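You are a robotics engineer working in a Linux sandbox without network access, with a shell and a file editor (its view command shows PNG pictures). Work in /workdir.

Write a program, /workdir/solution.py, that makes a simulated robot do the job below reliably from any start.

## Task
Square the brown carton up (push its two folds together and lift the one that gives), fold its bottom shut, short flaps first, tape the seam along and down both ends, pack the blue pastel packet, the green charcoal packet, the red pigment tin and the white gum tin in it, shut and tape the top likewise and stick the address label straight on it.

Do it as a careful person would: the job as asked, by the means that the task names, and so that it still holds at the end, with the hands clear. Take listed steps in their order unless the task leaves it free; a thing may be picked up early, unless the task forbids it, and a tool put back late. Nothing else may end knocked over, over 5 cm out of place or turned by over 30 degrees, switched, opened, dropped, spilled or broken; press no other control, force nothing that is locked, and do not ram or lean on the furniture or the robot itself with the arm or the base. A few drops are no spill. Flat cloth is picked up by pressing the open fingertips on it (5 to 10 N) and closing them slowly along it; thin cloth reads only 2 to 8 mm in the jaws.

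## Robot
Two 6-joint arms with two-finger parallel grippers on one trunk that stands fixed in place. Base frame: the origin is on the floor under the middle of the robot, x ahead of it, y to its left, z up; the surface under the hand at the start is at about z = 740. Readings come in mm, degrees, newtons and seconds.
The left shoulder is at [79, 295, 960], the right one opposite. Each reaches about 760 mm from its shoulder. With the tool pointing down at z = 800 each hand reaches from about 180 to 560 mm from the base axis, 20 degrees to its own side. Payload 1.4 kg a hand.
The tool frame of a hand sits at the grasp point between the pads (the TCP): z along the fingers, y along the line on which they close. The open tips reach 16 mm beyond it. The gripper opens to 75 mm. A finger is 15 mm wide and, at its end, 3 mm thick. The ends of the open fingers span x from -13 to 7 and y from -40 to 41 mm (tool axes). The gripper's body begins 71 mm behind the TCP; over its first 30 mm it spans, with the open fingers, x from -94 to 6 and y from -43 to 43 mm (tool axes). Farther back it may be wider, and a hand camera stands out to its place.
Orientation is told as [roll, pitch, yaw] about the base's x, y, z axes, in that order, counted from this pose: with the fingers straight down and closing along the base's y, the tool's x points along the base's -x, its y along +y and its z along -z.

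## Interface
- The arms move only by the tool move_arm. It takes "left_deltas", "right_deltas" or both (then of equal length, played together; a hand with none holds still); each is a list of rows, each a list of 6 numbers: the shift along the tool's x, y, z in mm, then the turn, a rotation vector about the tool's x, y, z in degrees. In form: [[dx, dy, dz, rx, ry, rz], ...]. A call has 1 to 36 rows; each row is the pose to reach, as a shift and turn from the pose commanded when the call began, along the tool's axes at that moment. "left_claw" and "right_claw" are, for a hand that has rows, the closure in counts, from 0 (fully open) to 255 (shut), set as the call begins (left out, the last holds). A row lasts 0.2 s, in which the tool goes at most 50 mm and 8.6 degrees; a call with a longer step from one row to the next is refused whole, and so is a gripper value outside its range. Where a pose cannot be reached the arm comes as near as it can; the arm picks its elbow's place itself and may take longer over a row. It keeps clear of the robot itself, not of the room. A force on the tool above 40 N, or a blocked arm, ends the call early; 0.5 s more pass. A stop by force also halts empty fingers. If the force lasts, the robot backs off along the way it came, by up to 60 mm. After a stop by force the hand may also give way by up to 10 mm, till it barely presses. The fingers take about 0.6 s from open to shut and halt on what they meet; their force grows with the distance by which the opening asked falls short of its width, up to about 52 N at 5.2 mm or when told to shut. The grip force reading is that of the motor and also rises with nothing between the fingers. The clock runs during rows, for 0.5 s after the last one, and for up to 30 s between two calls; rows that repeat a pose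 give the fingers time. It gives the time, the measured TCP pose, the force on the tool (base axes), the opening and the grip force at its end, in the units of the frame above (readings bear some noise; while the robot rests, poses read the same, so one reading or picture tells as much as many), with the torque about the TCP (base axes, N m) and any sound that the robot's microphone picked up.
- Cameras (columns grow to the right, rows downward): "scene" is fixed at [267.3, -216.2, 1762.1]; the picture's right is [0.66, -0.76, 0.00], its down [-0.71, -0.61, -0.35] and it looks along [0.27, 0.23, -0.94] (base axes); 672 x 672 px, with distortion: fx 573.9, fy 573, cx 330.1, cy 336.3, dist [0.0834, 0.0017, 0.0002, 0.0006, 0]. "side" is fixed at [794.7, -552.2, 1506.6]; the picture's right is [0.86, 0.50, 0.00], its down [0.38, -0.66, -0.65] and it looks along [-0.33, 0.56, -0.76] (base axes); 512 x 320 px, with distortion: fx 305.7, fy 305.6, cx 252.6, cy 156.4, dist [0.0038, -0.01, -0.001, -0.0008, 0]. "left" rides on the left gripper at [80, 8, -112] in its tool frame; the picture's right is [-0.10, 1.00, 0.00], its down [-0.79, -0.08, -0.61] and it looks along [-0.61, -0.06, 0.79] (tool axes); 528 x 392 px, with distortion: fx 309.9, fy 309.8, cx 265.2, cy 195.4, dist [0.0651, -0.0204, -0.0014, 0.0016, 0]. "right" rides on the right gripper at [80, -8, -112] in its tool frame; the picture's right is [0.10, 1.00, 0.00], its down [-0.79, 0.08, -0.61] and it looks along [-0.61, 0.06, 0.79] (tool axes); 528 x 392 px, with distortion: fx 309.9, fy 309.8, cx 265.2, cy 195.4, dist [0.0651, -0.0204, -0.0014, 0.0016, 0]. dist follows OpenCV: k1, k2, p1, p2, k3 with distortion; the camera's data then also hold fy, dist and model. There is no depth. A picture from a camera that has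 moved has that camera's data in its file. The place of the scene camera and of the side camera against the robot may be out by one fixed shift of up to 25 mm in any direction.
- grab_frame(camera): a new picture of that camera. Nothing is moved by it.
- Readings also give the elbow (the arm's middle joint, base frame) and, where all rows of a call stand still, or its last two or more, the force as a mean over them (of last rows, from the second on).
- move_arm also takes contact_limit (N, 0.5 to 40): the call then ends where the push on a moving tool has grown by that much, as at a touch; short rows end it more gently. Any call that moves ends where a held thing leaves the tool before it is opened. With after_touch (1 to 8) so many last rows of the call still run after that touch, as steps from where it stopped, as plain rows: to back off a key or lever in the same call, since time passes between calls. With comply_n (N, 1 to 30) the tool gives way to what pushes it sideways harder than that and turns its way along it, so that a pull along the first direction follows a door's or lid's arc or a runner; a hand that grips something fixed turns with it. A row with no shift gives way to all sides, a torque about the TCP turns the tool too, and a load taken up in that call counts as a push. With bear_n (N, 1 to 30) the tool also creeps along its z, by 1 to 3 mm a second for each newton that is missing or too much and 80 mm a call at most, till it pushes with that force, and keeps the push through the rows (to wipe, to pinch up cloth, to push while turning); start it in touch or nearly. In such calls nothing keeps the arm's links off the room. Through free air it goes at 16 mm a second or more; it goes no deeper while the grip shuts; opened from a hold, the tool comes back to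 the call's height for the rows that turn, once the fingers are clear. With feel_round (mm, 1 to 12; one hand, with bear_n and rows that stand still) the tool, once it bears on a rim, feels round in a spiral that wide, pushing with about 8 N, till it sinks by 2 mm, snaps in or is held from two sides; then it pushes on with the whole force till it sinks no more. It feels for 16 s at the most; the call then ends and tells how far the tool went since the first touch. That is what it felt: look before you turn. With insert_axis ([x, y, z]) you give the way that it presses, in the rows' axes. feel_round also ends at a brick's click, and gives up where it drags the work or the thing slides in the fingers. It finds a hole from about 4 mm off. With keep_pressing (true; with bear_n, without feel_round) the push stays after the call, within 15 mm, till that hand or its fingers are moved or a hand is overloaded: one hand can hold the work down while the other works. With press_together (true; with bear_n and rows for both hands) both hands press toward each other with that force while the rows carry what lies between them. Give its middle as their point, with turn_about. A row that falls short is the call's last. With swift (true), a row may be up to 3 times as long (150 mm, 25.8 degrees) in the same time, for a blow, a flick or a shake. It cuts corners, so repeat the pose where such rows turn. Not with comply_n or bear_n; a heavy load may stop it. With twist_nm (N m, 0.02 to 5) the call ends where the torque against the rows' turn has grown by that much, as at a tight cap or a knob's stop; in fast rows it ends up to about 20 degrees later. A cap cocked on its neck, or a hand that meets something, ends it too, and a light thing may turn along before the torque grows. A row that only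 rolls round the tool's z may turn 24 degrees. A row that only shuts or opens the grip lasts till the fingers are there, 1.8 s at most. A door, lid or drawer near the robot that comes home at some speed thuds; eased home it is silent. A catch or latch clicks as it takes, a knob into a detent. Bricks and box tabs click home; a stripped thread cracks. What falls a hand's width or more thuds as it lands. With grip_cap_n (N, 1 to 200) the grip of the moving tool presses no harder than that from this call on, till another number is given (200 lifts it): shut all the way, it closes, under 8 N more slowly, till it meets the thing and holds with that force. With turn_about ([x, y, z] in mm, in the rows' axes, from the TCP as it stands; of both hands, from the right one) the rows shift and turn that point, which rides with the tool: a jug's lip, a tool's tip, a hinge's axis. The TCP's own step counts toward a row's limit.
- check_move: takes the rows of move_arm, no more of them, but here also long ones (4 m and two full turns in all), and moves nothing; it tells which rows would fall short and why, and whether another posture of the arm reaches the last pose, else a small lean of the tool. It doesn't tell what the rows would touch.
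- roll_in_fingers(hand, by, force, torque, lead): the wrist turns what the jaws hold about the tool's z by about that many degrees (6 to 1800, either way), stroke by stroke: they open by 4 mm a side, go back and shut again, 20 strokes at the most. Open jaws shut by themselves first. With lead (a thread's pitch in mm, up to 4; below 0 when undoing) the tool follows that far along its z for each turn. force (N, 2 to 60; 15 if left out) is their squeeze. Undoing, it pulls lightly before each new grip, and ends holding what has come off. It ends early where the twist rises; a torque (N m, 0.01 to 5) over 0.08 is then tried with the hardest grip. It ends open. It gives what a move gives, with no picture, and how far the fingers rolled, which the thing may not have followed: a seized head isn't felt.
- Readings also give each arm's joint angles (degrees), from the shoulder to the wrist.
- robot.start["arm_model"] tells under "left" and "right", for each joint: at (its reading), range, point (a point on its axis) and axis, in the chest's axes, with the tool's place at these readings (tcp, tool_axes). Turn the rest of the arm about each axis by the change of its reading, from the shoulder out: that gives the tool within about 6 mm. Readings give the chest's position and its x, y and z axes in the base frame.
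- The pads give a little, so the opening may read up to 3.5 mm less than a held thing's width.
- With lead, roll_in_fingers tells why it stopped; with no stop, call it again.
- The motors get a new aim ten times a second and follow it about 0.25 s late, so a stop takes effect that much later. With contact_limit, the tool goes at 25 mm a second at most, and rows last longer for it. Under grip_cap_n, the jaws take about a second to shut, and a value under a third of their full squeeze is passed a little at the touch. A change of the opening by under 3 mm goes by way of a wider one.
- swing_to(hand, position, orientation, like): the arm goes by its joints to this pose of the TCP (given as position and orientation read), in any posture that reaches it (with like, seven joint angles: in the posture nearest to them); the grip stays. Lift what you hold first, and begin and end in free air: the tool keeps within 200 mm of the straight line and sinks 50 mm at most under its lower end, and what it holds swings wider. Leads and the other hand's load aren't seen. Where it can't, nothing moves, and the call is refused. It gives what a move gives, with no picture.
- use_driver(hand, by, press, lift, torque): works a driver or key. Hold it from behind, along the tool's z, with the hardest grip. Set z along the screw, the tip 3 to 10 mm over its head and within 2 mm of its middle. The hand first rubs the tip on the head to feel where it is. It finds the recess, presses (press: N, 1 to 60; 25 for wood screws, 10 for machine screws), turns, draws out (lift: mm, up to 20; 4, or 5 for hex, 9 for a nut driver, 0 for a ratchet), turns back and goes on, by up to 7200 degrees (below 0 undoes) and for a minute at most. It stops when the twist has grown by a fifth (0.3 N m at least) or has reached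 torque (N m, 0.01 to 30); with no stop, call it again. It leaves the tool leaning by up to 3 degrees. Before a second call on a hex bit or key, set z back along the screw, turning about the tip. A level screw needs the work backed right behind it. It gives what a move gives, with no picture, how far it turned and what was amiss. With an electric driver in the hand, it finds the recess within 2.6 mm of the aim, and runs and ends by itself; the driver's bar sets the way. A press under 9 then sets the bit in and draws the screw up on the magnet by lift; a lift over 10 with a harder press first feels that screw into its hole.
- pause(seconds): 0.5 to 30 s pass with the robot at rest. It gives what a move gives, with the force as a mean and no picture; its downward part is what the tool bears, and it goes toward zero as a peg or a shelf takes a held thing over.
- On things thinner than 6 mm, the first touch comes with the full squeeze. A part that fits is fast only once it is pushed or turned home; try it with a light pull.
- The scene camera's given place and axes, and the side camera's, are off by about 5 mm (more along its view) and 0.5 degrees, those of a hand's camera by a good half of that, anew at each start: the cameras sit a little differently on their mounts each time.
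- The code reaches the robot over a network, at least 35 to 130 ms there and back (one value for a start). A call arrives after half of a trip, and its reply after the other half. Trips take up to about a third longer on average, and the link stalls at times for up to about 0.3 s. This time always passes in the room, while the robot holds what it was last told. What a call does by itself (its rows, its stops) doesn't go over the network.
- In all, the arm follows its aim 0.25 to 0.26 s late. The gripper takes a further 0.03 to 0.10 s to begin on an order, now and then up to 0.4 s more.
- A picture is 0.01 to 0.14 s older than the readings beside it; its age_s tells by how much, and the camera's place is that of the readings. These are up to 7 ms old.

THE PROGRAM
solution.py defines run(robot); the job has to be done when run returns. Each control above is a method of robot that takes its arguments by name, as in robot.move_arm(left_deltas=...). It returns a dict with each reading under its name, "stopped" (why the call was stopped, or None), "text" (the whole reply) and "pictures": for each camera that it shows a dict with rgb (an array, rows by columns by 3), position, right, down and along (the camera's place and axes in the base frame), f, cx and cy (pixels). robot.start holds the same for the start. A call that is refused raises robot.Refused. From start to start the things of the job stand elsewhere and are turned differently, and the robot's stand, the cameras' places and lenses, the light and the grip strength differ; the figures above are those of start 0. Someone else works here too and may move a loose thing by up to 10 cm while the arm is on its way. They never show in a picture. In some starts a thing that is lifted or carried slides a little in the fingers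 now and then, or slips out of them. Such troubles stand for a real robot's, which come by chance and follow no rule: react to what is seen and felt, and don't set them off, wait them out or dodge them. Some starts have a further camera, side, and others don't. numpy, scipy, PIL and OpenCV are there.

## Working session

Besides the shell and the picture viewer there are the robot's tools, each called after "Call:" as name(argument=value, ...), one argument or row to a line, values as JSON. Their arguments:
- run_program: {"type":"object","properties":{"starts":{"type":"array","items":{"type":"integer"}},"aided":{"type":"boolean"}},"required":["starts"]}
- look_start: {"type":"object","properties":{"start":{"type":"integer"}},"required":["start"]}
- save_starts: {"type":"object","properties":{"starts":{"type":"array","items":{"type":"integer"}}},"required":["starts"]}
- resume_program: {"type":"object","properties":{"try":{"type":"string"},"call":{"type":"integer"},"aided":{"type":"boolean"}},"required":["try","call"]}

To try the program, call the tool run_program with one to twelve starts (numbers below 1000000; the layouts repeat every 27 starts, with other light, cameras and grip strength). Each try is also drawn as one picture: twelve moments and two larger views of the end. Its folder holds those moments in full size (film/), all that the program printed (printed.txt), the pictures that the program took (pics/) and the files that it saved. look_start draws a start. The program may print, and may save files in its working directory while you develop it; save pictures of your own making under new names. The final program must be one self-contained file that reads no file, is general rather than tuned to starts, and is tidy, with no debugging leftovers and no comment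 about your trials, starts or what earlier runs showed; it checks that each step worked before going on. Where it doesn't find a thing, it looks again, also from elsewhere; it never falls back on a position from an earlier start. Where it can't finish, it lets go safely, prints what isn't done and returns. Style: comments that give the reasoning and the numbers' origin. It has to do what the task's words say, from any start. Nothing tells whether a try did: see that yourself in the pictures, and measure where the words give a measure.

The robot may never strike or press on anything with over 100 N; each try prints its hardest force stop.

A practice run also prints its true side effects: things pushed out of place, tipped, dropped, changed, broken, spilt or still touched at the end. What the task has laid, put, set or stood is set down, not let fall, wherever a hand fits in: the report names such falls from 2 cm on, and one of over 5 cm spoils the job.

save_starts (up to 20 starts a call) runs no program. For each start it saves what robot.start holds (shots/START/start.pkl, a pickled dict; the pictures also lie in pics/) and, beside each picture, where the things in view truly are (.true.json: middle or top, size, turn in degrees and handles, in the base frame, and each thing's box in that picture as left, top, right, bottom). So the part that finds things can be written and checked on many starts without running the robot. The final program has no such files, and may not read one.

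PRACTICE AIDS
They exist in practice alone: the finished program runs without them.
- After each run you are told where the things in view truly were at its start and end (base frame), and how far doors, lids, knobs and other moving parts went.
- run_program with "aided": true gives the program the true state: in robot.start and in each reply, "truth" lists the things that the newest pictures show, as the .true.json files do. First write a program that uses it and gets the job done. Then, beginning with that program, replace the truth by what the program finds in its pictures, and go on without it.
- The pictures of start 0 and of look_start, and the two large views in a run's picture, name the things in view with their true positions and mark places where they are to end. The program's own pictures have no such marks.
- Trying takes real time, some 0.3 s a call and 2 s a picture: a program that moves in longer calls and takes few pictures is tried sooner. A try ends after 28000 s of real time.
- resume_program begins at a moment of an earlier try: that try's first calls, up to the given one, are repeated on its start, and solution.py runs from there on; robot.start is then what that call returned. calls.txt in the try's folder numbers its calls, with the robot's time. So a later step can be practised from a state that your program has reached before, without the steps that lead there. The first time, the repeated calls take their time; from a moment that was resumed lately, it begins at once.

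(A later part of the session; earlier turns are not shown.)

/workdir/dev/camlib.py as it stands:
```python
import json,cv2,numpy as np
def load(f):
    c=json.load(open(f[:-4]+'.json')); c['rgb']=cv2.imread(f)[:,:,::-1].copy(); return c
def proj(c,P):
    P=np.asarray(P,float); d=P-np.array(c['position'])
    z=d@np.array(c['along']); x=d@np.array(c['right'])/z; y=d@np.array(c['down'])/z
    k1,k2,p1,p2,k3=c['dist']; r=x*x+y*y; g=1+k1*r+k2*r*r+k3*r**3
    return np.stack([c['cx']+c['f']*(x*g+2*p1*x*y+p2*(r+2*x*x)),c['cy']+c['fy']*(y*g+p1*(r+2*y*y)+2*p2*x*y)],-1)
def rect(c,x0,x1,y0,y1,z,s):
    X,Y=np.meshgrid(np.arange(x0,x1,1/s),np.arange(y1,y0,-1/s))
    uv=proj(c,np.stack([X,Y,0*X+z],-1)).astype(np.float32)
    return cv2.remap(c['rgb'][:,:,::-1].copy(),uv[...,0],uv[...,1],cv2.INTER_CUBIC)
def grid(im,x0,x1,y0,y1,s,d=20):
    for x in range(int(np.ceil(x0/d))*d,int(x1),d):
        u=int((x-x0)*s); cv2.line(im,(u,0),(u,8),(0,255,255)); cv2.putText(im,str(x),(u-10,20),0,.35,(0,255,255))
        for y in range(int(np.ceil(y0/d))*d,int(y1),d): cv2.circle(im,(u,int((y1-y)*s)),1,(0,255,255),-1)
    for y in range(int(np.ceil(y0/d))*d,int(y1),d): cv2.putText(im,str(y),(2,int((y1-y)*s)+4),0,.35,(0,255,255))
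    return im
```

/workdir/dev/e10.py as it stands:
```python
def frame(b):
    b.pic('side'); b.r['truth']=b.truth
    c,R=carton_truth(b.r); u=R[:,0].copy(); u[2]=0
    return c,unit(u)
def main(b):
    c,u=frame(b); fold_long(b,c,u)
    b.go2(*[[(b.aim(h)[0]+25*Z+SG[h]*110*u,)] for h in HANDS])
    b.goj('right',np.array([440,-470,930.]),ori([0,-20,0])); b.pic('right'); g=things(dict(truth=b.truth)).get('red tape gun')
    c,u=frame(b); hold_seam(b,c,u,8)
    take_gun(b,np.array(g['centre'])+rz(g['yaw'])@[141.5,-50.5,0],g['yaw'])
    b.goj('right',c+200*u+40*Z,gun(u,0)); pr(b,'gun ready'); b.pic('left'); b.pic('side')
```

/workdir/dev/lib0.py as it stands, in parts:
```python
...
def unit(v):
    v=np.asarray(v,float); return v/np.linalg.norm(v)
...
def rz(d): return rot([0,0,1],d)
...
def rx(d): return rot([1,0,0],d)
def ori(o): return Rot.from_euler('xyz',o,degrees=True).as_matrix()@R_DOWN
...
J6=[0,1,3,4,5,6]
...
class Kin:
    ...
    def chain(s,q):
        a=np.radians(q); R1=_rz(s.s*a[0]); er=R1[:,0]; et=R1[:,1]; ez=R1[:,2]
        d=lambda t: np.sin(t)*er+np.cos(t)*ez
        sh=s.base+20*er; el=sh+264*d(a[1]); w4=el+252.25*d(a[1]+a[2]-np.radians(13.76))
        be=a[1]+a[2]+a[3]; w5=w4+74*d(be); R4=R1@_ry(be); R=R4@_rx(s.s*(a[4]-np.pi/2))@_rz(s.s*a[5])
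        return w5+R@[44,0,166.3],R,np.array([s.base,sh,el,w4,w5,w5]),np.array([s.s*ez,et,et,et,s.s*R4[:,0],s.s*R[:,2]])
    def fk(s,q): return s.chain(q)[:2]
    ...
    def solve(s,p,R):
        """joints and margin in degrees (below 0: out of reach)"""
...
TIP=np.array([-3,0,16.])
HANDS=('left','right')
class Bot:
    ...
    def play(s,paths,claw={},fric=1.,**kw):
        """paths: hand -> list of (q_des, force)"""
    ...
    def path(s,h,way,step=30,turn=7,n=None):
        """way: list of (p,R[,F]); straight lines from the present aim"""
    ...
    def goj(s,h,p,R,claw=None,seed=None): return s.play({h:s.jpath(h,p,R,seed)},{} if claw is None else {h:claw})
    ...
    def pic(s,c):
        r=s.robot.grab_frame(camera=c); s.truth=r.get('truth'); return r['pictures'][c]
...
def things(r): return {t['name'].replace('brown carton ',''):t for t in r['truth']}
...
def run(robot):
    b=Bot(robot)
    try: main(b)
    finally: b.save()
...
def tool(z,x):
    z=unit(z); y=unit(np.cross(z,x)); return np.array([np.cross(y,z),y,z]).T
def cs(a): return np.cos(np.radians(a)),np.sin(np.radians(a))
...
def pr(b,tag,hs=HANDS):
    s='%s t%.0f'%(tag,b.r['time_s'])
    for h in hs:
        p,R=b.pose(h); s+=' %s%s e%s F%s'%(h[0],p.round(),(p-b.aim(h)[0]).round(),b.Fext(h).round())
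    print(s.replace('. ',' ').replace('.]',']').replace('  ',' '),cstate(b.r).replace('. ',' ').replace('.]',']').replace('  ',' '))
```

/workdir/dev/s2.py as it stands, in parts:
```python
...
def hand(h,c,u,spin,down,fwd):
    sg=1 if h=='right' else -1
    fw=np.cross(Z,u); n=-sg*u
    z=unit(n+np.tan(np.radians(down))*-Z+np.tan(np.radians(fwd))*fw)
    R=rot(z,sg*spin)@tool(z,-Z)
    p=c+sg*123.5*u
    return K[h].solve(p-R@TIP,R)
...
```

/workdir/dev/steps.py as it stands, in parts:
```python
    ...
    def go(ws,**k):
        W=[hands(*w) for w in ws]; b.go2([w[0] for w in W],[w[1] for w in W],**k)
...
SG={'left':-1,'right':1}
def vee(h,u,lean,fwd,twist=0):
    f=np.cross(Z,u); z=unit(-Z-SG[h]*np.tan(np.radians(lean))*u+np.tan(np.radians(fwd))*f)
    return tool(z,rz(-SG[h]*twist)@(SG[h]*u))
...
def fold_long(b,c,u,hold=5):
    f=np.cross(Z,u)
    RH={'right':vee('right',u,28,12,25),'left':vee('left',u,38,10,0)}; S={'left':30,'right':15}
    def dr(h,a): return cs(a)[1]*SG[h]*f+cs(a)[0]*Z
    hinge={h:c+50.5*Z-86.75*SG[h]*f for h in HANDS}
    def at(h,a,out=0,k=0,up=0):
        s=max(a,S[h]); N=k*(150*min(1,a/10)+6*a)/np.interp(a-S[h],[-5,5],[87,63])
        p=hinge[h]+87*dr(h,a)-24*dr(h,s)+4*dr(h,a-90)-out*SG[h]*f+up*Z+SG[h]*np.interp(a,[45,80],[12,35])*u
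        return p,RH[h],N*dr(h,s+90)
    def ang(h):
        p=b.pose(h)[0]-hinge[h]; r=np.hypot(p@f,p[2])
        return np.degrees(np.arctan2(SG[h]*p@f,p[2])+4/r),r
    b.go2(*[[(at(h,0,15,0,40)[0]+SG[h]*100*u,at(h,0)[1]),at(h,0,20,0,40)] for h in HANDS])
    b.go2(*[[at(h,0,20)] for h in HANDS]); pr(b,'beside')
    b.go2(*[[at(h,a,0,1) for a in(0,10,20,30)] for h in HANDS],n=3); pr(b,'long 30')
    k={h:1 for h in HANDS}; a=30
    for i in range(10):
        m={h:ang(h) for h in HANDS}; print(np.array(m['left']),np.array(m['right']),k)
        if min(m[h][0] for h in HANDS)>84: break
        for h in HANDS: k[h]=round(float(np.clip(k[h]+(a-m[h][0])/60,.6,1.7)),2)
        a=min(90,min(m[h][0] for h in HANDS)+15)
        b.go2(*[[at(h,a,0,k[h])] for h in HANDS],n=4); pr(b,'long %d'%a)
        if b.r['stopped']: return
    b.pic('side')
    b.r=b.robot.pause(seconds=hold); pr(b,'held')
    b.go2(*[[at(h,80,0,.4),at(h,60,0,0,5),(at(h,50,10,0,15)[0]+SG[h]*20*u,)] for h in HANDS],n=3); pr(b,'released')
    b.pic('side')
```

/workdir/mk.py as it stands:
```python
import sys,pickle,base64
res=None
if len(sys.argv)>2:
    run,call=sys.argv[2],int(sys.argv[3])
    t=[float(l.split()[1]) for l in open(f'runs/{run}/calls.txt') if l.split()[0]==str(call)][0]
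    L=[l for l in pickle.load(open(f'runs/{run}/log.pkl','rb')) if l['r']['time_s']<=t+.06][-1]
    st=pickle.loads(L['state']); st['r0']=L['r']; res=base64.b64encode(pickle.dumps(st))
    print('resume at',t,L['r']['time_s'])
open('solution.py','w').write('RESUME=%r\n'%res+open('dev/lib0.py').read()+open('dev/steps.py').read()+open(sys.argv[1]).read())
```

```bash
cd /workdir && cat > pt.sh <<'E'
#!/bin/bash
# compact printed output of the newest (or given) run
d=$(ls -d runs/${1}* | tail -1); echo $d
sed 's/\. / /g; s/\.\]/]/g; s/  */ /g; s/\[ /[/g; s/-0\([] ]\)/0\1/g' $d/printed.txt | cut -c1-${2:-200}
E
chmod +x pt.sh; ./pt.sh | head -24
```

```text
runs/024_start6
UNREACHABLE left [518.7 -51.4 1033.2] [12.5 -36.9 -75.5] [35.8 55.2 13.8 74 78 -31.5] 62
beside t85 l[520 -47 998] e[1 4 5] F[2 -2 -3] r[305 -164 990] e[-1 -1 -1] F[1 0 -2] c [409 -109 876] u [37 -93 0] v [0 0 -100] lbf=108 lw=88 rbf=108 rw=88
long 30 t88 l[468 -67 974] e[9 9 -9] F[-5 -2 0] r[349 -147 981] e[-11 -5 -2] F[6 3 -4] c [418 -104 876] u [40 -92 0] v [0 0 -100] bbf=30 btf=3 fbf=17 ftf=-2 lbf=103 lw=88 rbf=103 rw=88
[23.6 50.1] [20.5 56.5] {'left': 1, 'right': 1}
long 35 t89 l[464 -68 971] e[10 9 -9] F[-7 -3 -2] r[354 -145 979] e[-11 -5 -1] F[7 3 -6] c [417 -104 876] u [40 -92 0] v [0 0 -100] bbf=35 btf=3 fbf=23 ftf=-2 lbf=103 lw=88 rbf=103 rw=88
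[30 49.2] [26.2 56.5] {'left': 1.11, 'right': 1.16}
long 41 t91 l[464 -67 969] e[14 13 -8] F[-8 -4 -3] r[355 -145 976] e[-14 -7 -1] F[8 4 -8] c [419 -104 876] u [40 -92 0] v [0 0 -100] bbf=36 btf=4 fbf=24 ftf=-3 lbf=103 lw=88 rbf=103 rw=88
[30.9 46.5] [28.7 54.4] {'left': 1.2, 'right': 1.32}
long 43 t92 l[463 -65 963] e[15 16 -12] F[-9 -4 -3] r[355 -144 972] e[-16 -7 -3] F[9 4 -9] c [420 -103 876] u [40 -92 0] v [0 0 -100] bbf=41 btf=5 fbf=24 ftf=-4 lbf=103 lw=88 rbf=103 rw=88
[35.2 41.5] [31.4 50.9] {'left': 1.37, 'right': 1.53}
long 46 t94 l[460 -63 958] e[15 18 -15] F[-10 -4 -4] r[357 -146 969] e[-17 -9 -4] F[10 4 -8] c [421 -102 876] u [40 -92 0] v [0 0 -100] bbf=46 btf=6 fbf=25 ftf=-4 lbf=98 lw=88 rbf=99 rw=88
[41.7 38.2] [34.4 48.2] {'left': 1.51, 'right': 1.7}
long 49 t95 l[458 -61 952] e[15 18 -19] F[-10 -4 -4] r[356 -146 964] e[-21 -8 -7] F[10 4 -6] c [423 -102 876] u [40 -92 0] v [0 0 -100] bbf=54 btf=7 fbf=24 ftf=-4 lbf=98 lw=88 rbf=99 rw=88
[51.3 34.5] [36.3 43.7] {'left': 1.59, 'right': 1.7}
long 51 t97 l[457 -60 947] e[16 19 -23] F[-11 -4 -4] r[355 -147 961] e[-24 -8 -9] F[10 3 -6] c [425 -101 876] u [40 -92 0] v [-1 0 -100] bbf=60 btf=8 fbf=20 ftf=-4 lbf=98 lw=88 rbf=99 rw=88
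[58.5 31.9] [38.4 40.1] {'left': 1.56, 'right': 1.7}
long 53 t98 l[456 -58 944] e[17 20 -24] F[-10 -4 -4] r[355 -146 958] e[-25 -7 -10] F[10 3 -5] c [426 -100 876] u [40 -92 0] v [0 0 -100] bbf=64 btf=9 fbf=19 ftf=-4 lbf=98 lw=88 rbf=99 rw=88
[63.7 29.6] [41.9 37.7] {'left': 1.44, 'right': 1.7}
long 56 t100 l[457 -56 941] e[22 21 -24] F[-10 -3 -3] r[356 -146 954] e[-28 -5 -11] F[10 2 -5] c [428 -99 876] u [40 -92 0] v [-1 0 -100] bbf=68 btf=10 fbf=20 ftf=-4 lbf=98 lw=88 rbf=99 rw=88
[67.8 26.6] [46.6 35.6] {'left': 1.27, 'right': 1.7}
long 61 t101 l[459 -51 937] e[27 24 -23] F[-10 -3 -2] r[356 -144 948] e[-31 -2 -12] F[10 1 -4] c [431 -98 875] u [40 -92 0] v [-1 0 -100] bbf=71 btf=12 fbf=20 ftf=-4 lbf=98 lw=88 rbf=99 rw=88
[72.8 21.9] [55.4 32 ] {'left': 1.09, 'right': 1.7}
long 70 t103 l[460 -49 939] e[34 23 -13] F[-10 -3 -2] r[357 -145 947] e[-37 1 -5] F[9 0 -10] c [431 -98 875] u [40 -92 0] v [-1 0 -100] bbf=68 btf=12 fbf=20 ftf=-4 lbf=98 lw=88 rbf=99 rw=88
```

```bash
cd /workdir
git init -q 2>/dev/null; grep -n "def " dev/steps.py; cat >> dev/steps.py <<'E'
RN=np.array([[0,0,-1],[0,-1,0],[-1,0,0.]])
TILT=8; PG=np.array([-192,33.5,-3.]); RG=ori([0,-TILT,0])@rz(180); COM=np.array([-130,48,0.])
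def take_gun(b,G,yaw):
    h='right'; b.pt[h]=np.zeros(3); com=G+rz(yaw)@COM
    for y2 in np.arange(yaw,yaw+60):
        P=com+rz(y2)@(PG-COM); R=rz(y2)@RG
        if min(b.kin[h].solve(p,R)[1] for p in(P,P+100*Z))>3: break
    P0=G+rz(yaw)@PG; P0=P0+.3*(P-P0); print('gun turned by',y2-yaw)
    b.goj(h,P0+110*Z,R,claw=0); b.go(h,P0+45*Z); b.pic(h)
    b.go(h,P0,step=12); b.go(h,P,claw=255,step=4,hold=3); pr(b,'gun gripped %s'%b.r[h+'_opening'],[h])
    b.mem['load'+h]=(3.9,RG.T@(COM-PG))
    b.go(h,P+120*Z); b.pic(h); print(things(dict(truth=b.truth)).get('red tape gun'))
    b.pt[h]=RG.T@-PG
def gun(u,phi):
    """tool axes with the gun nose down, leaning phi toward the left"""
    return np.array([np.cross(Z,u),-u,Z]).T@rx(-phi)@RN@RG
def hold_seam(b,c,u,F=12):
    h='left'; R=vee(h,u,36,5); p=c-80*u+54*Z
    b.play({h:b.path(h,[(p+90*Z-20*u,R)])},{h:0}); b.pic(h)
    b.play({h:b.path(h,[(p+40*Z,R),(p+20*Z,R,-5*Z),(p,R,-F*Z)],n=3)}); pr(b,'seam held',[h])
E
cat > /tmp/a.py <<'E'
import cv2,numpy as np
ims=[]
for f in('004_right','007_right'):
    im=cv2.imread('runs/020_start0/pics/%s.png'%f); im=cv2.resize(im,None,fx=1.6,fy=1.6,interpolation=cv2.INTER_CUBIC)
    ims.append((255*(im/255.)**.55).astype(np.uint8))
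cv2.imwrite('v/a.png',np.hstack(ims))
E
python3 /tmp/a.py
```

```text
1:def square(b,C,yaw,slide=110):
8:    def at(a,f,sh=0,up=0):
22:def side_pose(h,c,u,spin,down,fwd):
26:def side_choice(b,h,c,u,c2,u2,deg):
39:def turn(b,c,u,deg,c2,u2,f=8,up=TABLE+185):
42:    def hands(c,u,a,gap,f):
47:    def go(ws,**k):
58:def stand(b,c,u,S,u2,p0=30,p1=78):
66:    def at(th):
75:def vee(h,u,lean,fwd,twist=0):
78:def fold_short(b,c,u,amax=175,hold=6):
80:    def at(h,a,out=0,F=0):
90:def fold_long(b,c,u,hold=5):
93:    def dr(h,a): return cs(a)[1]*SG[h]*f+cs(a)[0]*Z
95:    def at(h,a,out=0,k=0,up=0):
99:    def ang(h):
```

View /workdir/v/a.png

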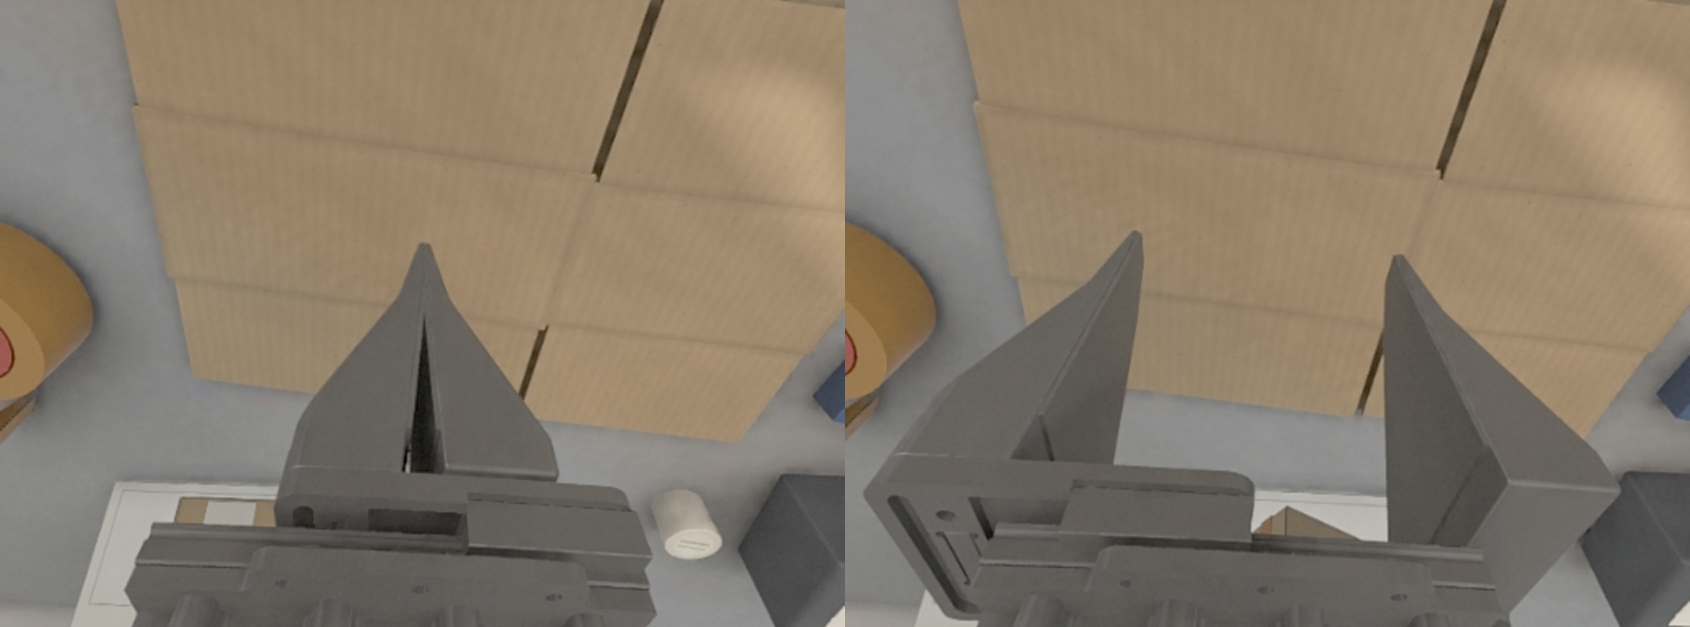

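```bash
cd /workdir && cat > /tmp/a.py <<'E'
import sys,pickle,json; sys.path.insert(0,'dev')
RESUME=None
exec(open('dev/lib0.py').read())
from camlib import *
L=pickle.load(open('runs/020_start0/log.pkl','rb'))
out=[]
for f,i in(('004',0),('007',1)):
    c=load('runs/020_start0/pics/%s_right.png'%f); r=L[i]['r']; p=np.array(r['right_position']); R=ori(r['right_orientation'])
    print(R.T@(c['position']-p),R.T@c['along']*100,R.T@c['right']*100)
    s=4; A,B=np.meshgrid(np.arange(-90,90,1/s),np.arange(-110,30,1/s))
    P=p+A[...,None]*R[:,1]+B[...,None]*R[:,2]+6.5*R[:,0]
    uv=proj(c,P).astype(np.float32); im=cv2.remap(c['rgb'][:,:,::-1].copy(),uv[...,0],uv[...,1],cv2.INTER_CUBIC)
    im=(255*(im/255.)**.5).astype(np.uint8)
    for x in range(-80,90,10):
        for z in range(-110,30,10): cv2.circle(im,(int((x+90)*s),int((z+110)*s)),2 if x%50==0 and z%50==0 else 1,(0,0,255) if x==0 or z==0 else (0,255,255),-1)
    out.append(im)
cv2.imwrite('v/a.png',np.hstack(out))
E
python3 /tmp/a.py
```

```text
[  81.7   -8.3 -111.2] [-61.    6.1  79. ] [ 9.8 99.5 -0.1]
[  81.8   -8.1 -111.2] [-61.1   6.1  79. ] [ 9.9 99.5 -0. ]
```

View /workdir/v/a.png

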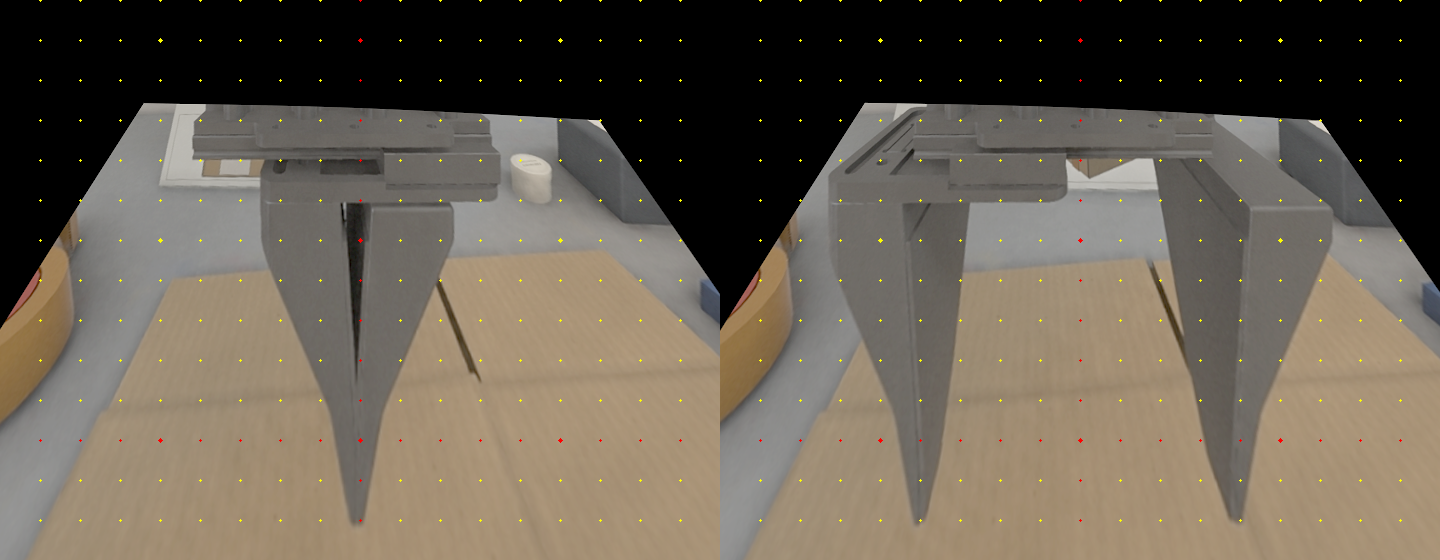

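```bash
cd /workdir
cat > dev/hand.py <<'E'
from scipy.spatial import cKDTree
def box_pts(x0,x1,y0,y1,z0,z1,d=9):
    g=np.stack(np.meshgrid(*[np.linspace(a,b,int((b-a)/d)+2) for a,b in((x0,x1),(y0,y1),(z0,z1))],indexing='ij'),-1)
    m=np.ones(g.shape[:3],bool); m[1:-1,1:-1,1:-1]=False
    return g[m]
def hand_pts(opening=0):
    P=[]
    for t in np.arange(0,79,4.):
        xm=np.interp(t,[0,45,58,64],[-6,-51,-76,-94]); th=np.interp(t,[0,26,66],[2,6.5,24])
        for x in np.linspace(xm,7,int((7-xm)/8)+2):
            for y in(0,th):
                P+=[[x,opening/2+y,16-t],[x,-opening/2-y,16-t]]
    cyl=[[-44+30*np.cos(a),30*np.sin(a),z] for a in np.arange(0,6.28,.4) for z in np.arange(-170,-100,10)]
    return np.vstack([P,box_pts(-94,6,-43,43,-101,-62),box_pts(-92,-70,-15,15,-112,-101),cyl,box_pts(-14,80,-6,6,-128,-116),box_pts(70,100,-20,20,-138,-106)])
HP={o:hand_pts(o) for o in(0,75)}
def arm_balls(kin,q):
    p,R,P,A=kin.chain(q); C=[];r=[]
    for a,b_,rr in((P[1],P[2],40),(P[2],P[3],42),(P[3],P[4],42)):
        n=int(np.linalg.norm(b_-a)/30)+2; C+=list(np.linspace(a,b_,n)); r+=[rr]*n
    return np.array(C),np.array(r,float)
def clearance(kin,q,op=(0,0),extra=None):
    W={};B={}
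    for h,o in zip(HANDS,op):
        p,R=kin[h].fk(q[h]); pts=HP[o] if h=='left' or extra is None else np.vstack([HP[o],extra]); W[h]=p+pts@R.T; B[h]=arm_balls(kin[h],q[h])
    T={h:cKDTree(W[h]) for h in HANDS}
    d=T['left'].query(W['right'])[0].min()
    for h,g in(HANDS,HANDS[::-1]): d=min(d,(T[g].query(B[h][0])[0]-B[h][1]).min())
    return min(d,(np.linalg.norm(B['left'][0][:,None]-B['right'][0],axis=-1)-B['left'][1][:,None]-B['right'][1]).min())
E
cat > dev/pre.py <<'E'
import sys,pickle,json,itertools; sys.path.insert(0,'/workdir/dev')
RESUME=None
for f_ in('lib0','hand','steps'): exec(open('/workdir/dev/%s.py'%f_).read())
K={h:Kin(h) for h in HANDS}
E
sed -i "s#open('dev/steps.py').read()#open('dev/hand.py').read()+open('dev/steps.py').read()#" mk.py
cat > dev/s6.py <<'E'
exec(open('/workdir/dev/pre.py').read())
for run in('021','024'):
    L=pickle.load(open('runs/%s_start6/log.pkl'%run,'rb'))
    print([round(clearance(K,{h:np.array(l['r'][h+'_joint angles'])[J6] for h in HANDS})) for l in L[:14]])
def lean(h,u,lu,lf,tw):
    f=np.cross(Z,u); z=unit(-Z-SG[h]*np.tan(np.radians(lu))*u+np.tan(np.radians(lf))*f)
    return tool(z,rz(-SG[h]*tw)@(SG[h]*u))
def pose(h,c,u,a,o,du):
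    f=np.cross(Z,u); n=SG[h]*f; dr=lambda a: cs(a)[1]*n+cs(a)[0]*Z
    R=lean(h,u,*o); hinge=c+50.5*Z-86.75*n
    p=hinge+64*dr(a)+SG[h]*du*u-R@TIP
    W=p+HP[0]@R.T-hinge; m=(W@dr(a)<87)&(abs(W@u)<122); d=W@dr(a+90); i=np.argmax(np.where(m,d,-1e3))
    p=p-(d[i]+2)*dr(a+90)
    # other flap
    W2=p+HP[0]@R.T-(c+50.5*Z+86.75*n); dr2=lambda a: -cs(a)[1]*n+cs(a)[0]*Z
    a2=max(0,a-15); e=np.hypot(np.maximum(W2@dr2(a2)-87,0),np.maximum(W2@dr2(a2-90),0)); e=np.where(abs(W2@u)<130,e,99)
    return p,R,W[i]@dr(a),W[i]@u,e.min()
cases=[(np.array([390+dx,-110+dy,876.]),rz(y)@-Y) for dx,dy,y in((0,0,15),(25,-15,22),(-20,15,10),(20,20,20))]
best={}
for h in HANDS:
    out=[]
    for o in itertools.product((25,32,40,48,55),(-10,0,10,20),(0,30,60,90)):
        m=1e3;e=1e3
        for c,u in cases:
            for a in(0,30,60,90):
                p,R,rho,cu,ee=pose(h,c,u,a,o,20); e=min(e,ee)
                m=min(m,K[h].solve(p+(25*Z-15*SG[h]*np.cross(Z,u))*(a==0),R)[1])
        if m>-1: out.append((o,m,e))
    best[h]=out; print(h,len(out))
res=[]
c,u=cases[0]
for (ol,ml,el),(or_,mr,er) in itertools.product(best['left'],best['right']):
    if min(el,er)<10 or min(ml,mr)<1: continue
    d=1e3
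    for a in(50,90):
        q={h:K[h].solve(*pose(h,c,u,a,o,20)[:2])[0] for h,o in(('left',ol),('right',or_))}
        d=min(d,clearance(K,q))
    if d>25: res.append((round(d),ol,or_,round(ml),round(mr),round(el),round(er),[np.array(pose(h,c,u,15,o,20)[2:4]).round() for h,o in(('left',ol),('right',or_))]))
res.sort(key=lambda r:-(min(r[0],50)+3*min(r[3],r[4],8)+min(r[5],r[6],25)))
for r in res[:30]: print(*r)
E
time python3 dev/s6.py
```

```text
[180, 126, 128, 52, 22, 28, 41, 41, 21, 251, 356, 268, 273, 287]
[180, 111, 117, 9, 2, 2, 3, 1, 1, 1, 1, 2, 3, 3]
left 37
right 27
real	0m1.237s
user	0m1.365s
sys	0m0.062s
```

```bash
cd /workdir && cat >> dev/s6.py <<'E'
for h in HANDS:
    for o,m,e in best[h]: print(h,o,round(m),round(e),np.array(pose(h,c,u,15,o,20)[2:4]).round())
E
python3 dev/s6.py
```

```text
[180, 126, 128, 52, 22, 28, 41, 41, 21, 251, 356, 268, 273, 287]
[180, 111, 117, 9, 2, 2, 3, 1, 1, 1, 1, 2, 3, 3]
left 37
right 27
left (32, 20, 90) 1 0 [ 87. -42.]
left (40, 10, 0) 0 0 [ 86. -51.]
left (40, 10, 60) 0 0 [ 64. -21.]
left (40, 10, 90) 6 0 [ 64. -21.]
left (40, 20, 0) 7 0 [ 85. -50.]
left (40, 20, 30) 3 0 [ 87. -41.]
left (40, 20, 60) 8 0 [ 84. -32.]
left (40, 20, 90) 14 0 [ 86. -49.]
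left (48, -10, 90) 0 0 [ 66. -22.]
left (48, 0, 0) 7 0 [ 86. -56.]
left (48, 0, 30) 4 0 [ 62. -24.]
left (48, 0, 60) 7 0 [ 65. -21.]
left (48, 0, 90) 12 0 [ 65. -21.]
left (48, 10, 0) 14 0 [ 85. -56.]
left (48, 10, 30) 11 0 [ 86. -44.]
left (48, 10, 60) 15 0 [ 64. -20.]
left (48, 10, 90) 19 0 [ 64. -20.]
left (48, 20, 0) 20 0 [ 86. -59.]
left (48, 20, 30) 16 0 [ 84. -44.]
left (48, 20, 60) 22 0 [ 86. -36.]
left (48, 20, 90) 25 0 [ 86. -64.]
left (55, -10, 0) 12 0 [ 86. -62.]
left (55, -10, 30) 8 0 [ 63. -24.]
left (55, -10, 60) 10 0 [ 66. -21.]
left (55, -10, 90) 13 0 [ 66. -22.]
left (55, 0, 0) 20 0 [ 87. -65.]
left (55, 0, 30) 16 0 [ 62. -23.]
left (55, 0, 60) 19 0 [ 66. -21.]
left (55, 0, 90) 24 0 [ 65. -21.]
left (55, 10, 0) 26 0 [ 85. -65.]
left (55, 10, 30) 23 0 [ 84. -46.]
left (55, 10, 60) 27 0 [ 65. -20.]
left (55, 10, 90) 30 0 [  77. -107.]
left (55, 20, 0) 26 0 [ 85. -68.]
left (55, 20, 30) 28 0 [ 86. -48.]
left (55, 20, 60) 34 0 [ 85. -39.]
left (55, 20, 90) 36 0 [  87. -118.]
right (25, 10, 0) 8 0 [61. 29.]
right (25, 10, 30) 8 0 [83. 16.]
right (25, 10, 60) 7 0 [87. 23.]
right (25, 10, 90) 7 0 [83. 32.]
right (25, 20, 0) 19 0 [62. 29.]
right (25, 20, 30) 19 0 [66. 19.]
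right (25, 20, 60) 18 0 [83. 23.]
right (25, 20, 90) 17 0 [84. 33.]
right (32, 10, 0) 6 0 [60. 29.]
right (32, 10, 30) 5 0 [83. 18.]
right (32, 10, 60) 5 0 [86. 26.]
right (32, 10, 90) 5 0 [85. 37.]
right (32, 20, 0) 15 0 [61. 29.]
right (32, 20, 30) 16 0 [66. 19.]
right (32, 20, 60) 15 0 [82. 25.]
right (32, 20, 90) 14 0 [87. 38.]
right (40, 10, 0) 1 0 [59. 28.]
right (40, 10, 30) 1 0 [83. 21.]
right (40, 10, 60) 1 0 [84. 29.]
right (40, 10, 90) 1 0 [87. 42.]
right (40, 20, 0) 6 0 [60. 28.]
right (40, 20, 30) 11 0 [67. 19.]
right (40, 20, 60) 11 0 [86. 30.]
right (40, 20, 90) 10 0 [84. 41.]
right (48, 20, 30) 5 0 [83. 23.]
right (48, 20, 60) 4 0 [83. 33.]
right (48, 20, 90) 4 0 [84. 46.]
```

```bash
cd /workdir && python3 - <<'E'
s=open('dev/s6.py').read()
s=s.replace("a2=max(0,a-15); e=np.hypot(np.maximum(W2@dr2(a2)-87,0),np.maximum(W2@dr2(a2-90),0));","a2=max(0,a-15); e=np.hypot(np.maximum(W2@dr2(a2)-87,0),W2@dr2(a2-90));")
s=s[:s.rindex("for h in HANDS:")]
open('dev/s6.py','w').write(s)
E
python3 dev/s6.py
```

```text
[180, 126, 128, 52, 22, 28, 41, 41, 21, 251, 356, 268, 273, 287]
[180, 111, 117, 9, 2, 2, 3, 1, 1, 1, 1, 2, 3, 3]
left 37
right 27
50 (55, -10, 90) (25, 20, 0) 13 19 18 25 [array([ 66., -22.]), array([62., 29.])]
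51 (55, -10, 90) (32, 20, 0) 13 15 18 25 [array([ 66., -22.]), array([61., 29.])]
50 (55, -10, 90) (32, 20, 30) 13 16 18 20 [array([ 66., -22.]), array([66., 19.])]
51 (55, -10, 90) (40, 20, 30) 13 11 18 19 [array([ 66., -22.]), array([67., 19.])]
51 (55, -10, 60) (25, 20, 0) 10 19 17 25 [array([ 66., -21.]), array([62., 29.])]
52 (55, -10, 60) (32, 20, 0) 10 15 17 25 [array([ 66., -21.]), array([61., 29.])]
52 (55, -10, 60) (32, 20, 30) 10 16 17 20 [array([ 66., -21.]), array([66., 19.])]
52 (55, -10, 60) (40, 20, 30) 10 11 17 19 [array([ 66., -21.]), array([67., 19.])]
49 (55, -10, 90) (25, 10, 0) 13 8 18 23 [array([ 66., -22.]), array([61., 29.])]
49 (55, -10, 90) (25, 20, 30) 13 19 18 20 [array([ 66., -22.]), array([66., 19.])]
52 (55, -10, 30) (25, 20, 0) 8 19 16 25 [array([ 63., -24.]), array([62., 29.])]
54 (55, -10, 30) (32, 20, 0) 8 15 16 25 [array([ 63., -24.]), array([61., 29.])]
52 (55, -10, 30) (32, 20, 30) 8 16 16 20 [array([ 63., -24.]), array([66., 19.])]
55 (55, -10, 30) (40, 20, 30) 8 11 16 19 [array([ 63., -24.]), array([67., 19.])]
49 (55, -10, 60) (25, 20, 30) 10 19 17 20 [array([ 66., -21.]), array([66., 19.])]
50 (48, 0, 90) (25, 20, 0) 12 19 15 25 [array([ 65., -21.]), array([62., 29.])]
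50 (48, 0, 90) (32, 20, 0) 12 15 15 25 [array([ 65., -21.]), array([61., 29.])]
50 (48, 0, 90) (40, 20, 30) 12 11 15 19 [array([ 65., -21.]), array([67., 19.])]
50 (55, 0, 90) (25, 20, 0) 24 19 15 25 [array([ 65., -21.]), array([62., 29.])]
50 (55, 0, 90) (32, 20, 0) 24 15 15 25 [array([ 65., -21.]), array([61., 29.])]
50 (55, 0, 90) (32, 20, 30) 24 16 15 20 [array([ 65., -21.]), array([66., 19.])]
50 (55, 0, 90) (40, 20, 30) 24 11 15 19 [array([ 65., -21.]), array([67., 19.])]
49 (48, 0, 90) (32, 20, 30) 12 16 15 20 [array([ 65., -21.]), array([66., 19.])]
51 (55, -10, 60) (25, 20, 60) 10 18 17 14 [array([ 66., -21.]), array([83., 23.])]
50 (55, 0, 60) (25, 20, 60) 19 18 14 14 [array([ 66., -21.]), array([83., 23.])]
51 (55, 0, 60) (32, 20, 0) 19 15 14 25 [array([ 66., -21.]), array([61., 29.])]
51 (55, 0, 60) (32, 20, 30) 19 16 14 20 [array([ 66., -21.]), array([66., 19.])]
52 (55, 0, 60) (40, 20, 30) 19 11 14 19 [array([ 66., -21.]), array([67., 19.])]
50 (48, 0, 90) (32, 20, 60) 12 15 15 13 [array([ 65., -21.]), array([82., 25.])]
54 (55, -10, 30) (32, 20, 60) 8 15 16 13 [array([ 63., -24.]), array([82., 25.])]
```

```bash
cd /workdir && python3 - <<'E'
s=open('dev/steps.py').read()
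s=s.replace("RH={'right':vee('right',u,28,12,25),'left':vee('left',u,38,10,0)}; S={'left':30,'right':15}","RH={'right':vee('right',u,32,20,20),'left':vee('left',u,50,-2,80)}; S={'left':0,'right':0}")
s=s.replace("N=k*(150*min(1,a/10)+6*a)/np.interp(a-S[h],[-5,5],[87,63])","N=k*(130*min(1,a/10)+6*a)/63")
s=s.replace("4*dr(h,a-90)-out*SG[h]*f+up*Z+SG[h]*np.interp(a,[45,80],[12,35])*u","(8 if h=='left' else 5)*dr(h,a-90)-out*SG[h]*f+up*Z+SG[h]*np.interp(a,[45,80],[10,22])*u")
s=s.replace("np.arctan2(SG[h]*p@f,p[2])+4/r)","np.arctan2(SG[h]*p@f,p[2])+6/r)")
open('dev/steps.py','w').write(s)
E
python3 mk.py dev/e10.py 018_start6 40
```

```text
resume at 80.7 80.5
```

Call:
resume_program(
  try="018_start6",
  call=40,
  aided=true,
)

```text
start 6: the program ran to its end; ended at 136 s after 30 calls; force stops 0; side effects: parcel left bottom is still touched; parcel gun is still touched; parcel back bottom is still touched; parcel front bottom is still touched; picture: runs/025_start6/film.png
truly, at the start (base frame, mm): brown carton middle [455.0, -65.0, 742.0], turned -90.0 degrees; blue pastel packet middle [427.0, 185.0, 752.0], turned 106.0 degrees; brown carton inside top [410.0, -65.0, 828.0], turned -90.0 degrees; green charcoal packet middle [335.0, 150.0, 751.0], turned -94.0 degrees; red pigment tin middle [531.0, 276.0, 761.0], turned -90.0 degrees; white gum tin middle [603.0, 266.0, 758.0], turned -108.0 degrees; address label middle [620.0, 155.0, 815.0], turned -90.0 degrees; brown carton left bottom flap middle [365.0, -30.0, 749.0], turned to 0.0 degrees (shut 90.0, open 0.0); brown carton front bottom flap middle [361.0, -65.0, 742.0], turned to 0.0 degrees (shut 90.0, open 0.0); brown carton back bottom flap middle [361.0, -235.0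, 752.0], turned to 0.0 degrees (shut 90.0, open 0.0); brown carton left wall middle [455.0, -30.0, 749.0], turned to 2.0 degrees (shut 90.0, open 0.0); brown carton right bottom flap middle [365.0, -270.0, 745.0], turned to -0.0 degrees (shut 90.0, open 0.0); brown carton back wall middle [455.0, -235.0, 752.0], turned to 178.0 degrees (shut 90.0, open 0.0); label feeder middle [646.0, 155.0, 777.0], turned -90.0 degrees; brown carton right wall middle [455.0, -270.0, 745.0], turned to 2.0 degrees (shut 90.0, open 0.0); brown carton left top flap middle [545.0, -30.0, 749.0], turned to 0.0 degrees (shut 90.0, open 0.0)
truly, at the end (base frame, mm): brown carton middle [394.0, -119.0, 876.0], turned -62.0 degrees; blue pastel packet middle [427.0, 185.0, 752.0], turned 106.0 degrees; brown carton inside top [470.0, -78.0, 921.0], turned -62.0 degrees; green charcoal packet middle [335.0, 150.0, 751.0], turned -94.0 degrees; red pigment tin middle [531.0, 276.0, 761.0], turned -90.0 degrees; white gum tin middle [603.0, 266.0, 758.0], turned -108.0 degrees; address label middle [620.0, 155.0, 815.0], turned -90.0 degrees; brown carton left bottom flap middle [432.0, -9.0, 905.0], turned to 115.1 degrees (shut 90.0, open 0.0); brown carton left wall middle [415.0, 27.0, 876.0], turned to 87.7 degrees (shut 90.0, open 0.0); red tape gun middle [594.0, -296.0, 1058.0], turned 13.0 degrees; brown carton back bottom flap middle [531.0, -53.0, 964.0], turned to 30.4 degrees (shut 90.0, open 0.0); brown carton front bottom flap middle [395.0, -118.0, 970.0], turned to 2.7 degrees (shut 90.0, open 0.0); brown carton left top flap middle [415.0, 26.0, 787.0], turned to 0.8 degrees (shut 90.0, open 0.0); brown carton back wall middle [550.0, -43.0, 876.0], turned to 92.3 degrees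 (shut 90.0, open 0.0); brown carton right bottom flap middle [510.0, -150.0, 917.0], turned to 98.2 degrees (shut 90.0, open 0.0); brown carton front top flap middle [393.0, -119.0, 783.0], turned to -0.5 degrees (shut 90.0, open 0.0)
truly, parts that move: brown carton left bottom flap turns from 90 (shut) to 0 (open) degrees: 0 at the start, 0 to 115.1 on the way, 115.1 at the end; brown carton front bottom flap turns from 90 (shut) to 0 (open) degrees: 0 at the start, 0 to 24.7 on the way, 2.7 at the end; brown carton back bottom flap turns from 90 (shut) to 0 (open) degrees: 0 at the start, 0 to 58.1 on the way, 30.4 at the end; brown carton left wall turns from 90 (shut) to 0 (open) degrees: 2 at the start, 2 to 89.5 on the way, 87.7 at the end; brown carton right bottom flap turns from 90 (shut) to 0 (open) degrees: -0 at the start, -0 to 107.6 on the way, 98.2 at the end; brown carton back wall turns from 90 (shut) to 0 (open) degrees: 178 at the start, 90.5 to 178 on the way, 92.3 at the end; brown carton right wall turns from 90 (shut) to 0 (open) degrees: 2 at the start, 2 to 89.5 on the way, 89.2 at the end; brown carton left top flap turns from 90 (shut) to 0 (open) degrees: 0 at the start, 0 to 0.8 on the way, 0.8 at the end
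 u [ 37 -93  0] v [ -0  -0 -100] lbf=108 lw=88 rbf=108 rw=88
long 30 t90 l[483 -64 977] e[19 12 -8] F[-5 -6 -4] r[ 345 -145 980] e[-13 -5 -4] F[ 7 3 -4] c [ 410 -108 876] u [ 39 -92  0] v [ -0  -0 -100] bbf=17 fbf=22 lbf=103 lw=88 rbf=102 rw=88
[ 9.4 50.3] [20. 55.] {'left': 1, 'right': 1}
long 24 t91 l[481 -64 977] e[ 12 10 -11] F[-8 -1 0] r[ 343 -148 981] e[-10 -5 -5] F[ 6 2 -3] c [ 409 -107 876] u [ 39 -92  0] v [  0  0 -100] bbf=18 fbf=20 lbf=98 lw=88 rbf=99 rw=88
[11.1 49.8] [17. 55.] {'left': 1.34, 'right': 1.17}
long 26 t92 l[477 -67 978] e[10 7 -9] F[-7 -4 -3] r[ 345 -147 980] e[-9 -6 -5] F[ 7 3 -4] c [ 409 -108 876] u [ 39 -92  0] v [ -0  -0 -100] bbf=22 fbf=22 lbf=98 lw=88 rbf=99 rw=88
[16.4 51.4] [19.4 54.7] {'left': 1.56, 'right': 1.29}
long 31 t94 l[455 -80 975] e[ -7 -3 -10] F[-6 -2 -3] r[ 353 -143 979] e[-7 -3 -4] F[ 7 3 -5] c [ 415 -105 876] u [ 40 -92  0] v [ -0  -0 -100] bbf=48 btf=5 fbf=25 ftf=-2 lbf=98 lw=88 rbf=99 rw=88
[41.4 58.6] [28.5 56.1] {'left': 1.7, 'right': 1.4}
long 43 t96 l[410 -90 956] e[-42 -9 -22] F[-1 -0 -3] r[ 390 -134 968] e[20 1 -8] F[ 2 1 -1] c [465 -85 876] u [ 48 -88 -0] v [ -0  0 -100] bbf=42 fbf=10 lbf=98 lw=88 rbf=99 rw=88
[74.2 84.7] [60.  71.3] {'left': 1.53, 'right': 1.45}
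long 75 t97 l[405 -82 933] e[-23 -3 -18] F[ 0 1 -6] r[ 388 -146 923] e[ -4 -8 -25] F[ 1 1 -3] c [470 -74 877] u [ 51 -86  1] v [  0  -1 -100] bbf=58 fbf=6 ftf=-2 lbf=98 lw=89 rbf=98 rw=89
[90.3 81.3] [101.1  53.4] {'left': 1.02, 'right': 1.17}
held t103 l[406 -82 932] e[-22 -3 -19] F[-0 2 -5] r[ 388 -146 922] e[ -4 -9 -26] F[ 1 1 -3] c [470 -75 877] u [ 51 -86  1] v [  0  -1 -100] bbf=58 fbf=6 ftf=-2 lbf=98 lw=90 rbf=98 rw=90
released t105 l[448 -58 981] e[ 1 1 -7] F[-2 3 3] r[ 372 -158 984] e[-1 -0 -2] F[-2 -2 8] c [471 -76 876] u [ 49 -87 -0] v [ -0  0 -100] bbf=32 fbf=6 lbf=98 lw=89 rbf=98 rw=89
seam held t117 l[425  7 915] e[ -7 13 -15] F[ 3 -4 -13] c [471 -80 876] u [ 46 -89 -0] v [ -0  0 -100] bbf=30 fbf=3 lbf=114 lw=88 rbf=98
gun turned by 17.0
gun gripped 21.8 t128 r[ 432 -522 765] e[-5 5 -1] F[-0 -1 1] c [471 -80 876] u [ 46 -89 -0] v [ -0  0 -100] bbf=30 fbf=3 lbf=115 lw=88 rbf=98
{'name': 'red tape gun', 'centre': [472.0, -489.0, 882.0], 'size': [307.0, 125.0, 58.0], 'yaw': 29.0, 'tilt': 1, 'foot_top_z': [851.0, 914.0], 'handles': [[399.0, -549.0, 884.0]]}
gun ready t136 l[426  7 914] e[ -6 13 -16] F[ 2 -3 -12] r[ 564 -246 911] e[-5 4 -5] F[ 2 1 -1] c [472 -81 876] u [ 46 -89 -0] v [ -0  0 -100] bbf=30 fbf=3 lbf=115 lw=88 rbf=98
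```

```bash
cd /workdir && ./pt.sh | head -12
```

```text
runs/025_start6
beside t86 l[509 -56 989] e[-3 0 -1] F[1 -2 -1] r[308 -160 990] e[-2 0 0] F[1 1 -2] c [409 -109 876] u [37 -93 0] v [0 0 -100] lbf=108 lw=88 rbf=108 rw=88
long 30 t90 l[483 -64 977] e[19 12 -8] F[-5 -6 -4] r[345 -145 980] e[-13 -5 -4] F[7 3 -4] c [410 -108 876] u [39 -92 0] v [0 0 -100] bbf=17 fbf=22 lbf=103 lw=88 rbf=102 rw=88
[9.4 50.3] [20 55] {'left': 1, 'right': 1}
long 24 t91 l[481 -64 977] e[12 10 -11] F[-8 -1 0] r[343 -148 981] e[-10 -5 -5] F[6 2 -3] c [409 -107 876] u [39 -92 0] v [0 0 -100] bbf=18 fbf=20 lbf=98 lw=88 rbf=99 rw=88
[11.1 49.8] [17 55] {'left': 1.34, 'right': 1.17}
long 26 t92 l[477 -67 978] e[10 7 -9] F[-7 -4 -3] r[345 -147 980] e[-9 -6 -5] F[7 3 -4] c [409 -108 876] u [39 -92 0] v [0 0 -100] bbf=22 fbf=22 lbf=98 lw=88 rbf=99 rw=88
[16.4 51.4] [19.4 54.7] {'left': 1.56, 'right': 1.29}
long 31 t94 l[455 -80 975] e[-7 -3 -10] F[-6 -2 -3] r[353 -143 979] e[-7 -3 -4] F[7 3 -5] c [415 -105 876] u [40 -92 0] v [0 0 -100] bbf=48 btf=5 fbf=25 ftf=-2 lbf=98 lw=88 rbf=99 rw=88
[41.4 58.6] [28.5 56.1] {'left': 1.7, 'right': 1.4}
long 43 t96 l[410 -90 956] e[-42 -9 -22] F[-1 0 -3] r[390 -134 968] e[20 1 -8] F[2 1 -1] c [465 -85 876] u [48 -88 0] v [0 0 -100] bbf=42 fbf=10 lbf=98 lw=88 rbf=99 rw=88
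[74.2 84.7] [60 71.3] {'left': 1.53, 'right': 1.45}
```

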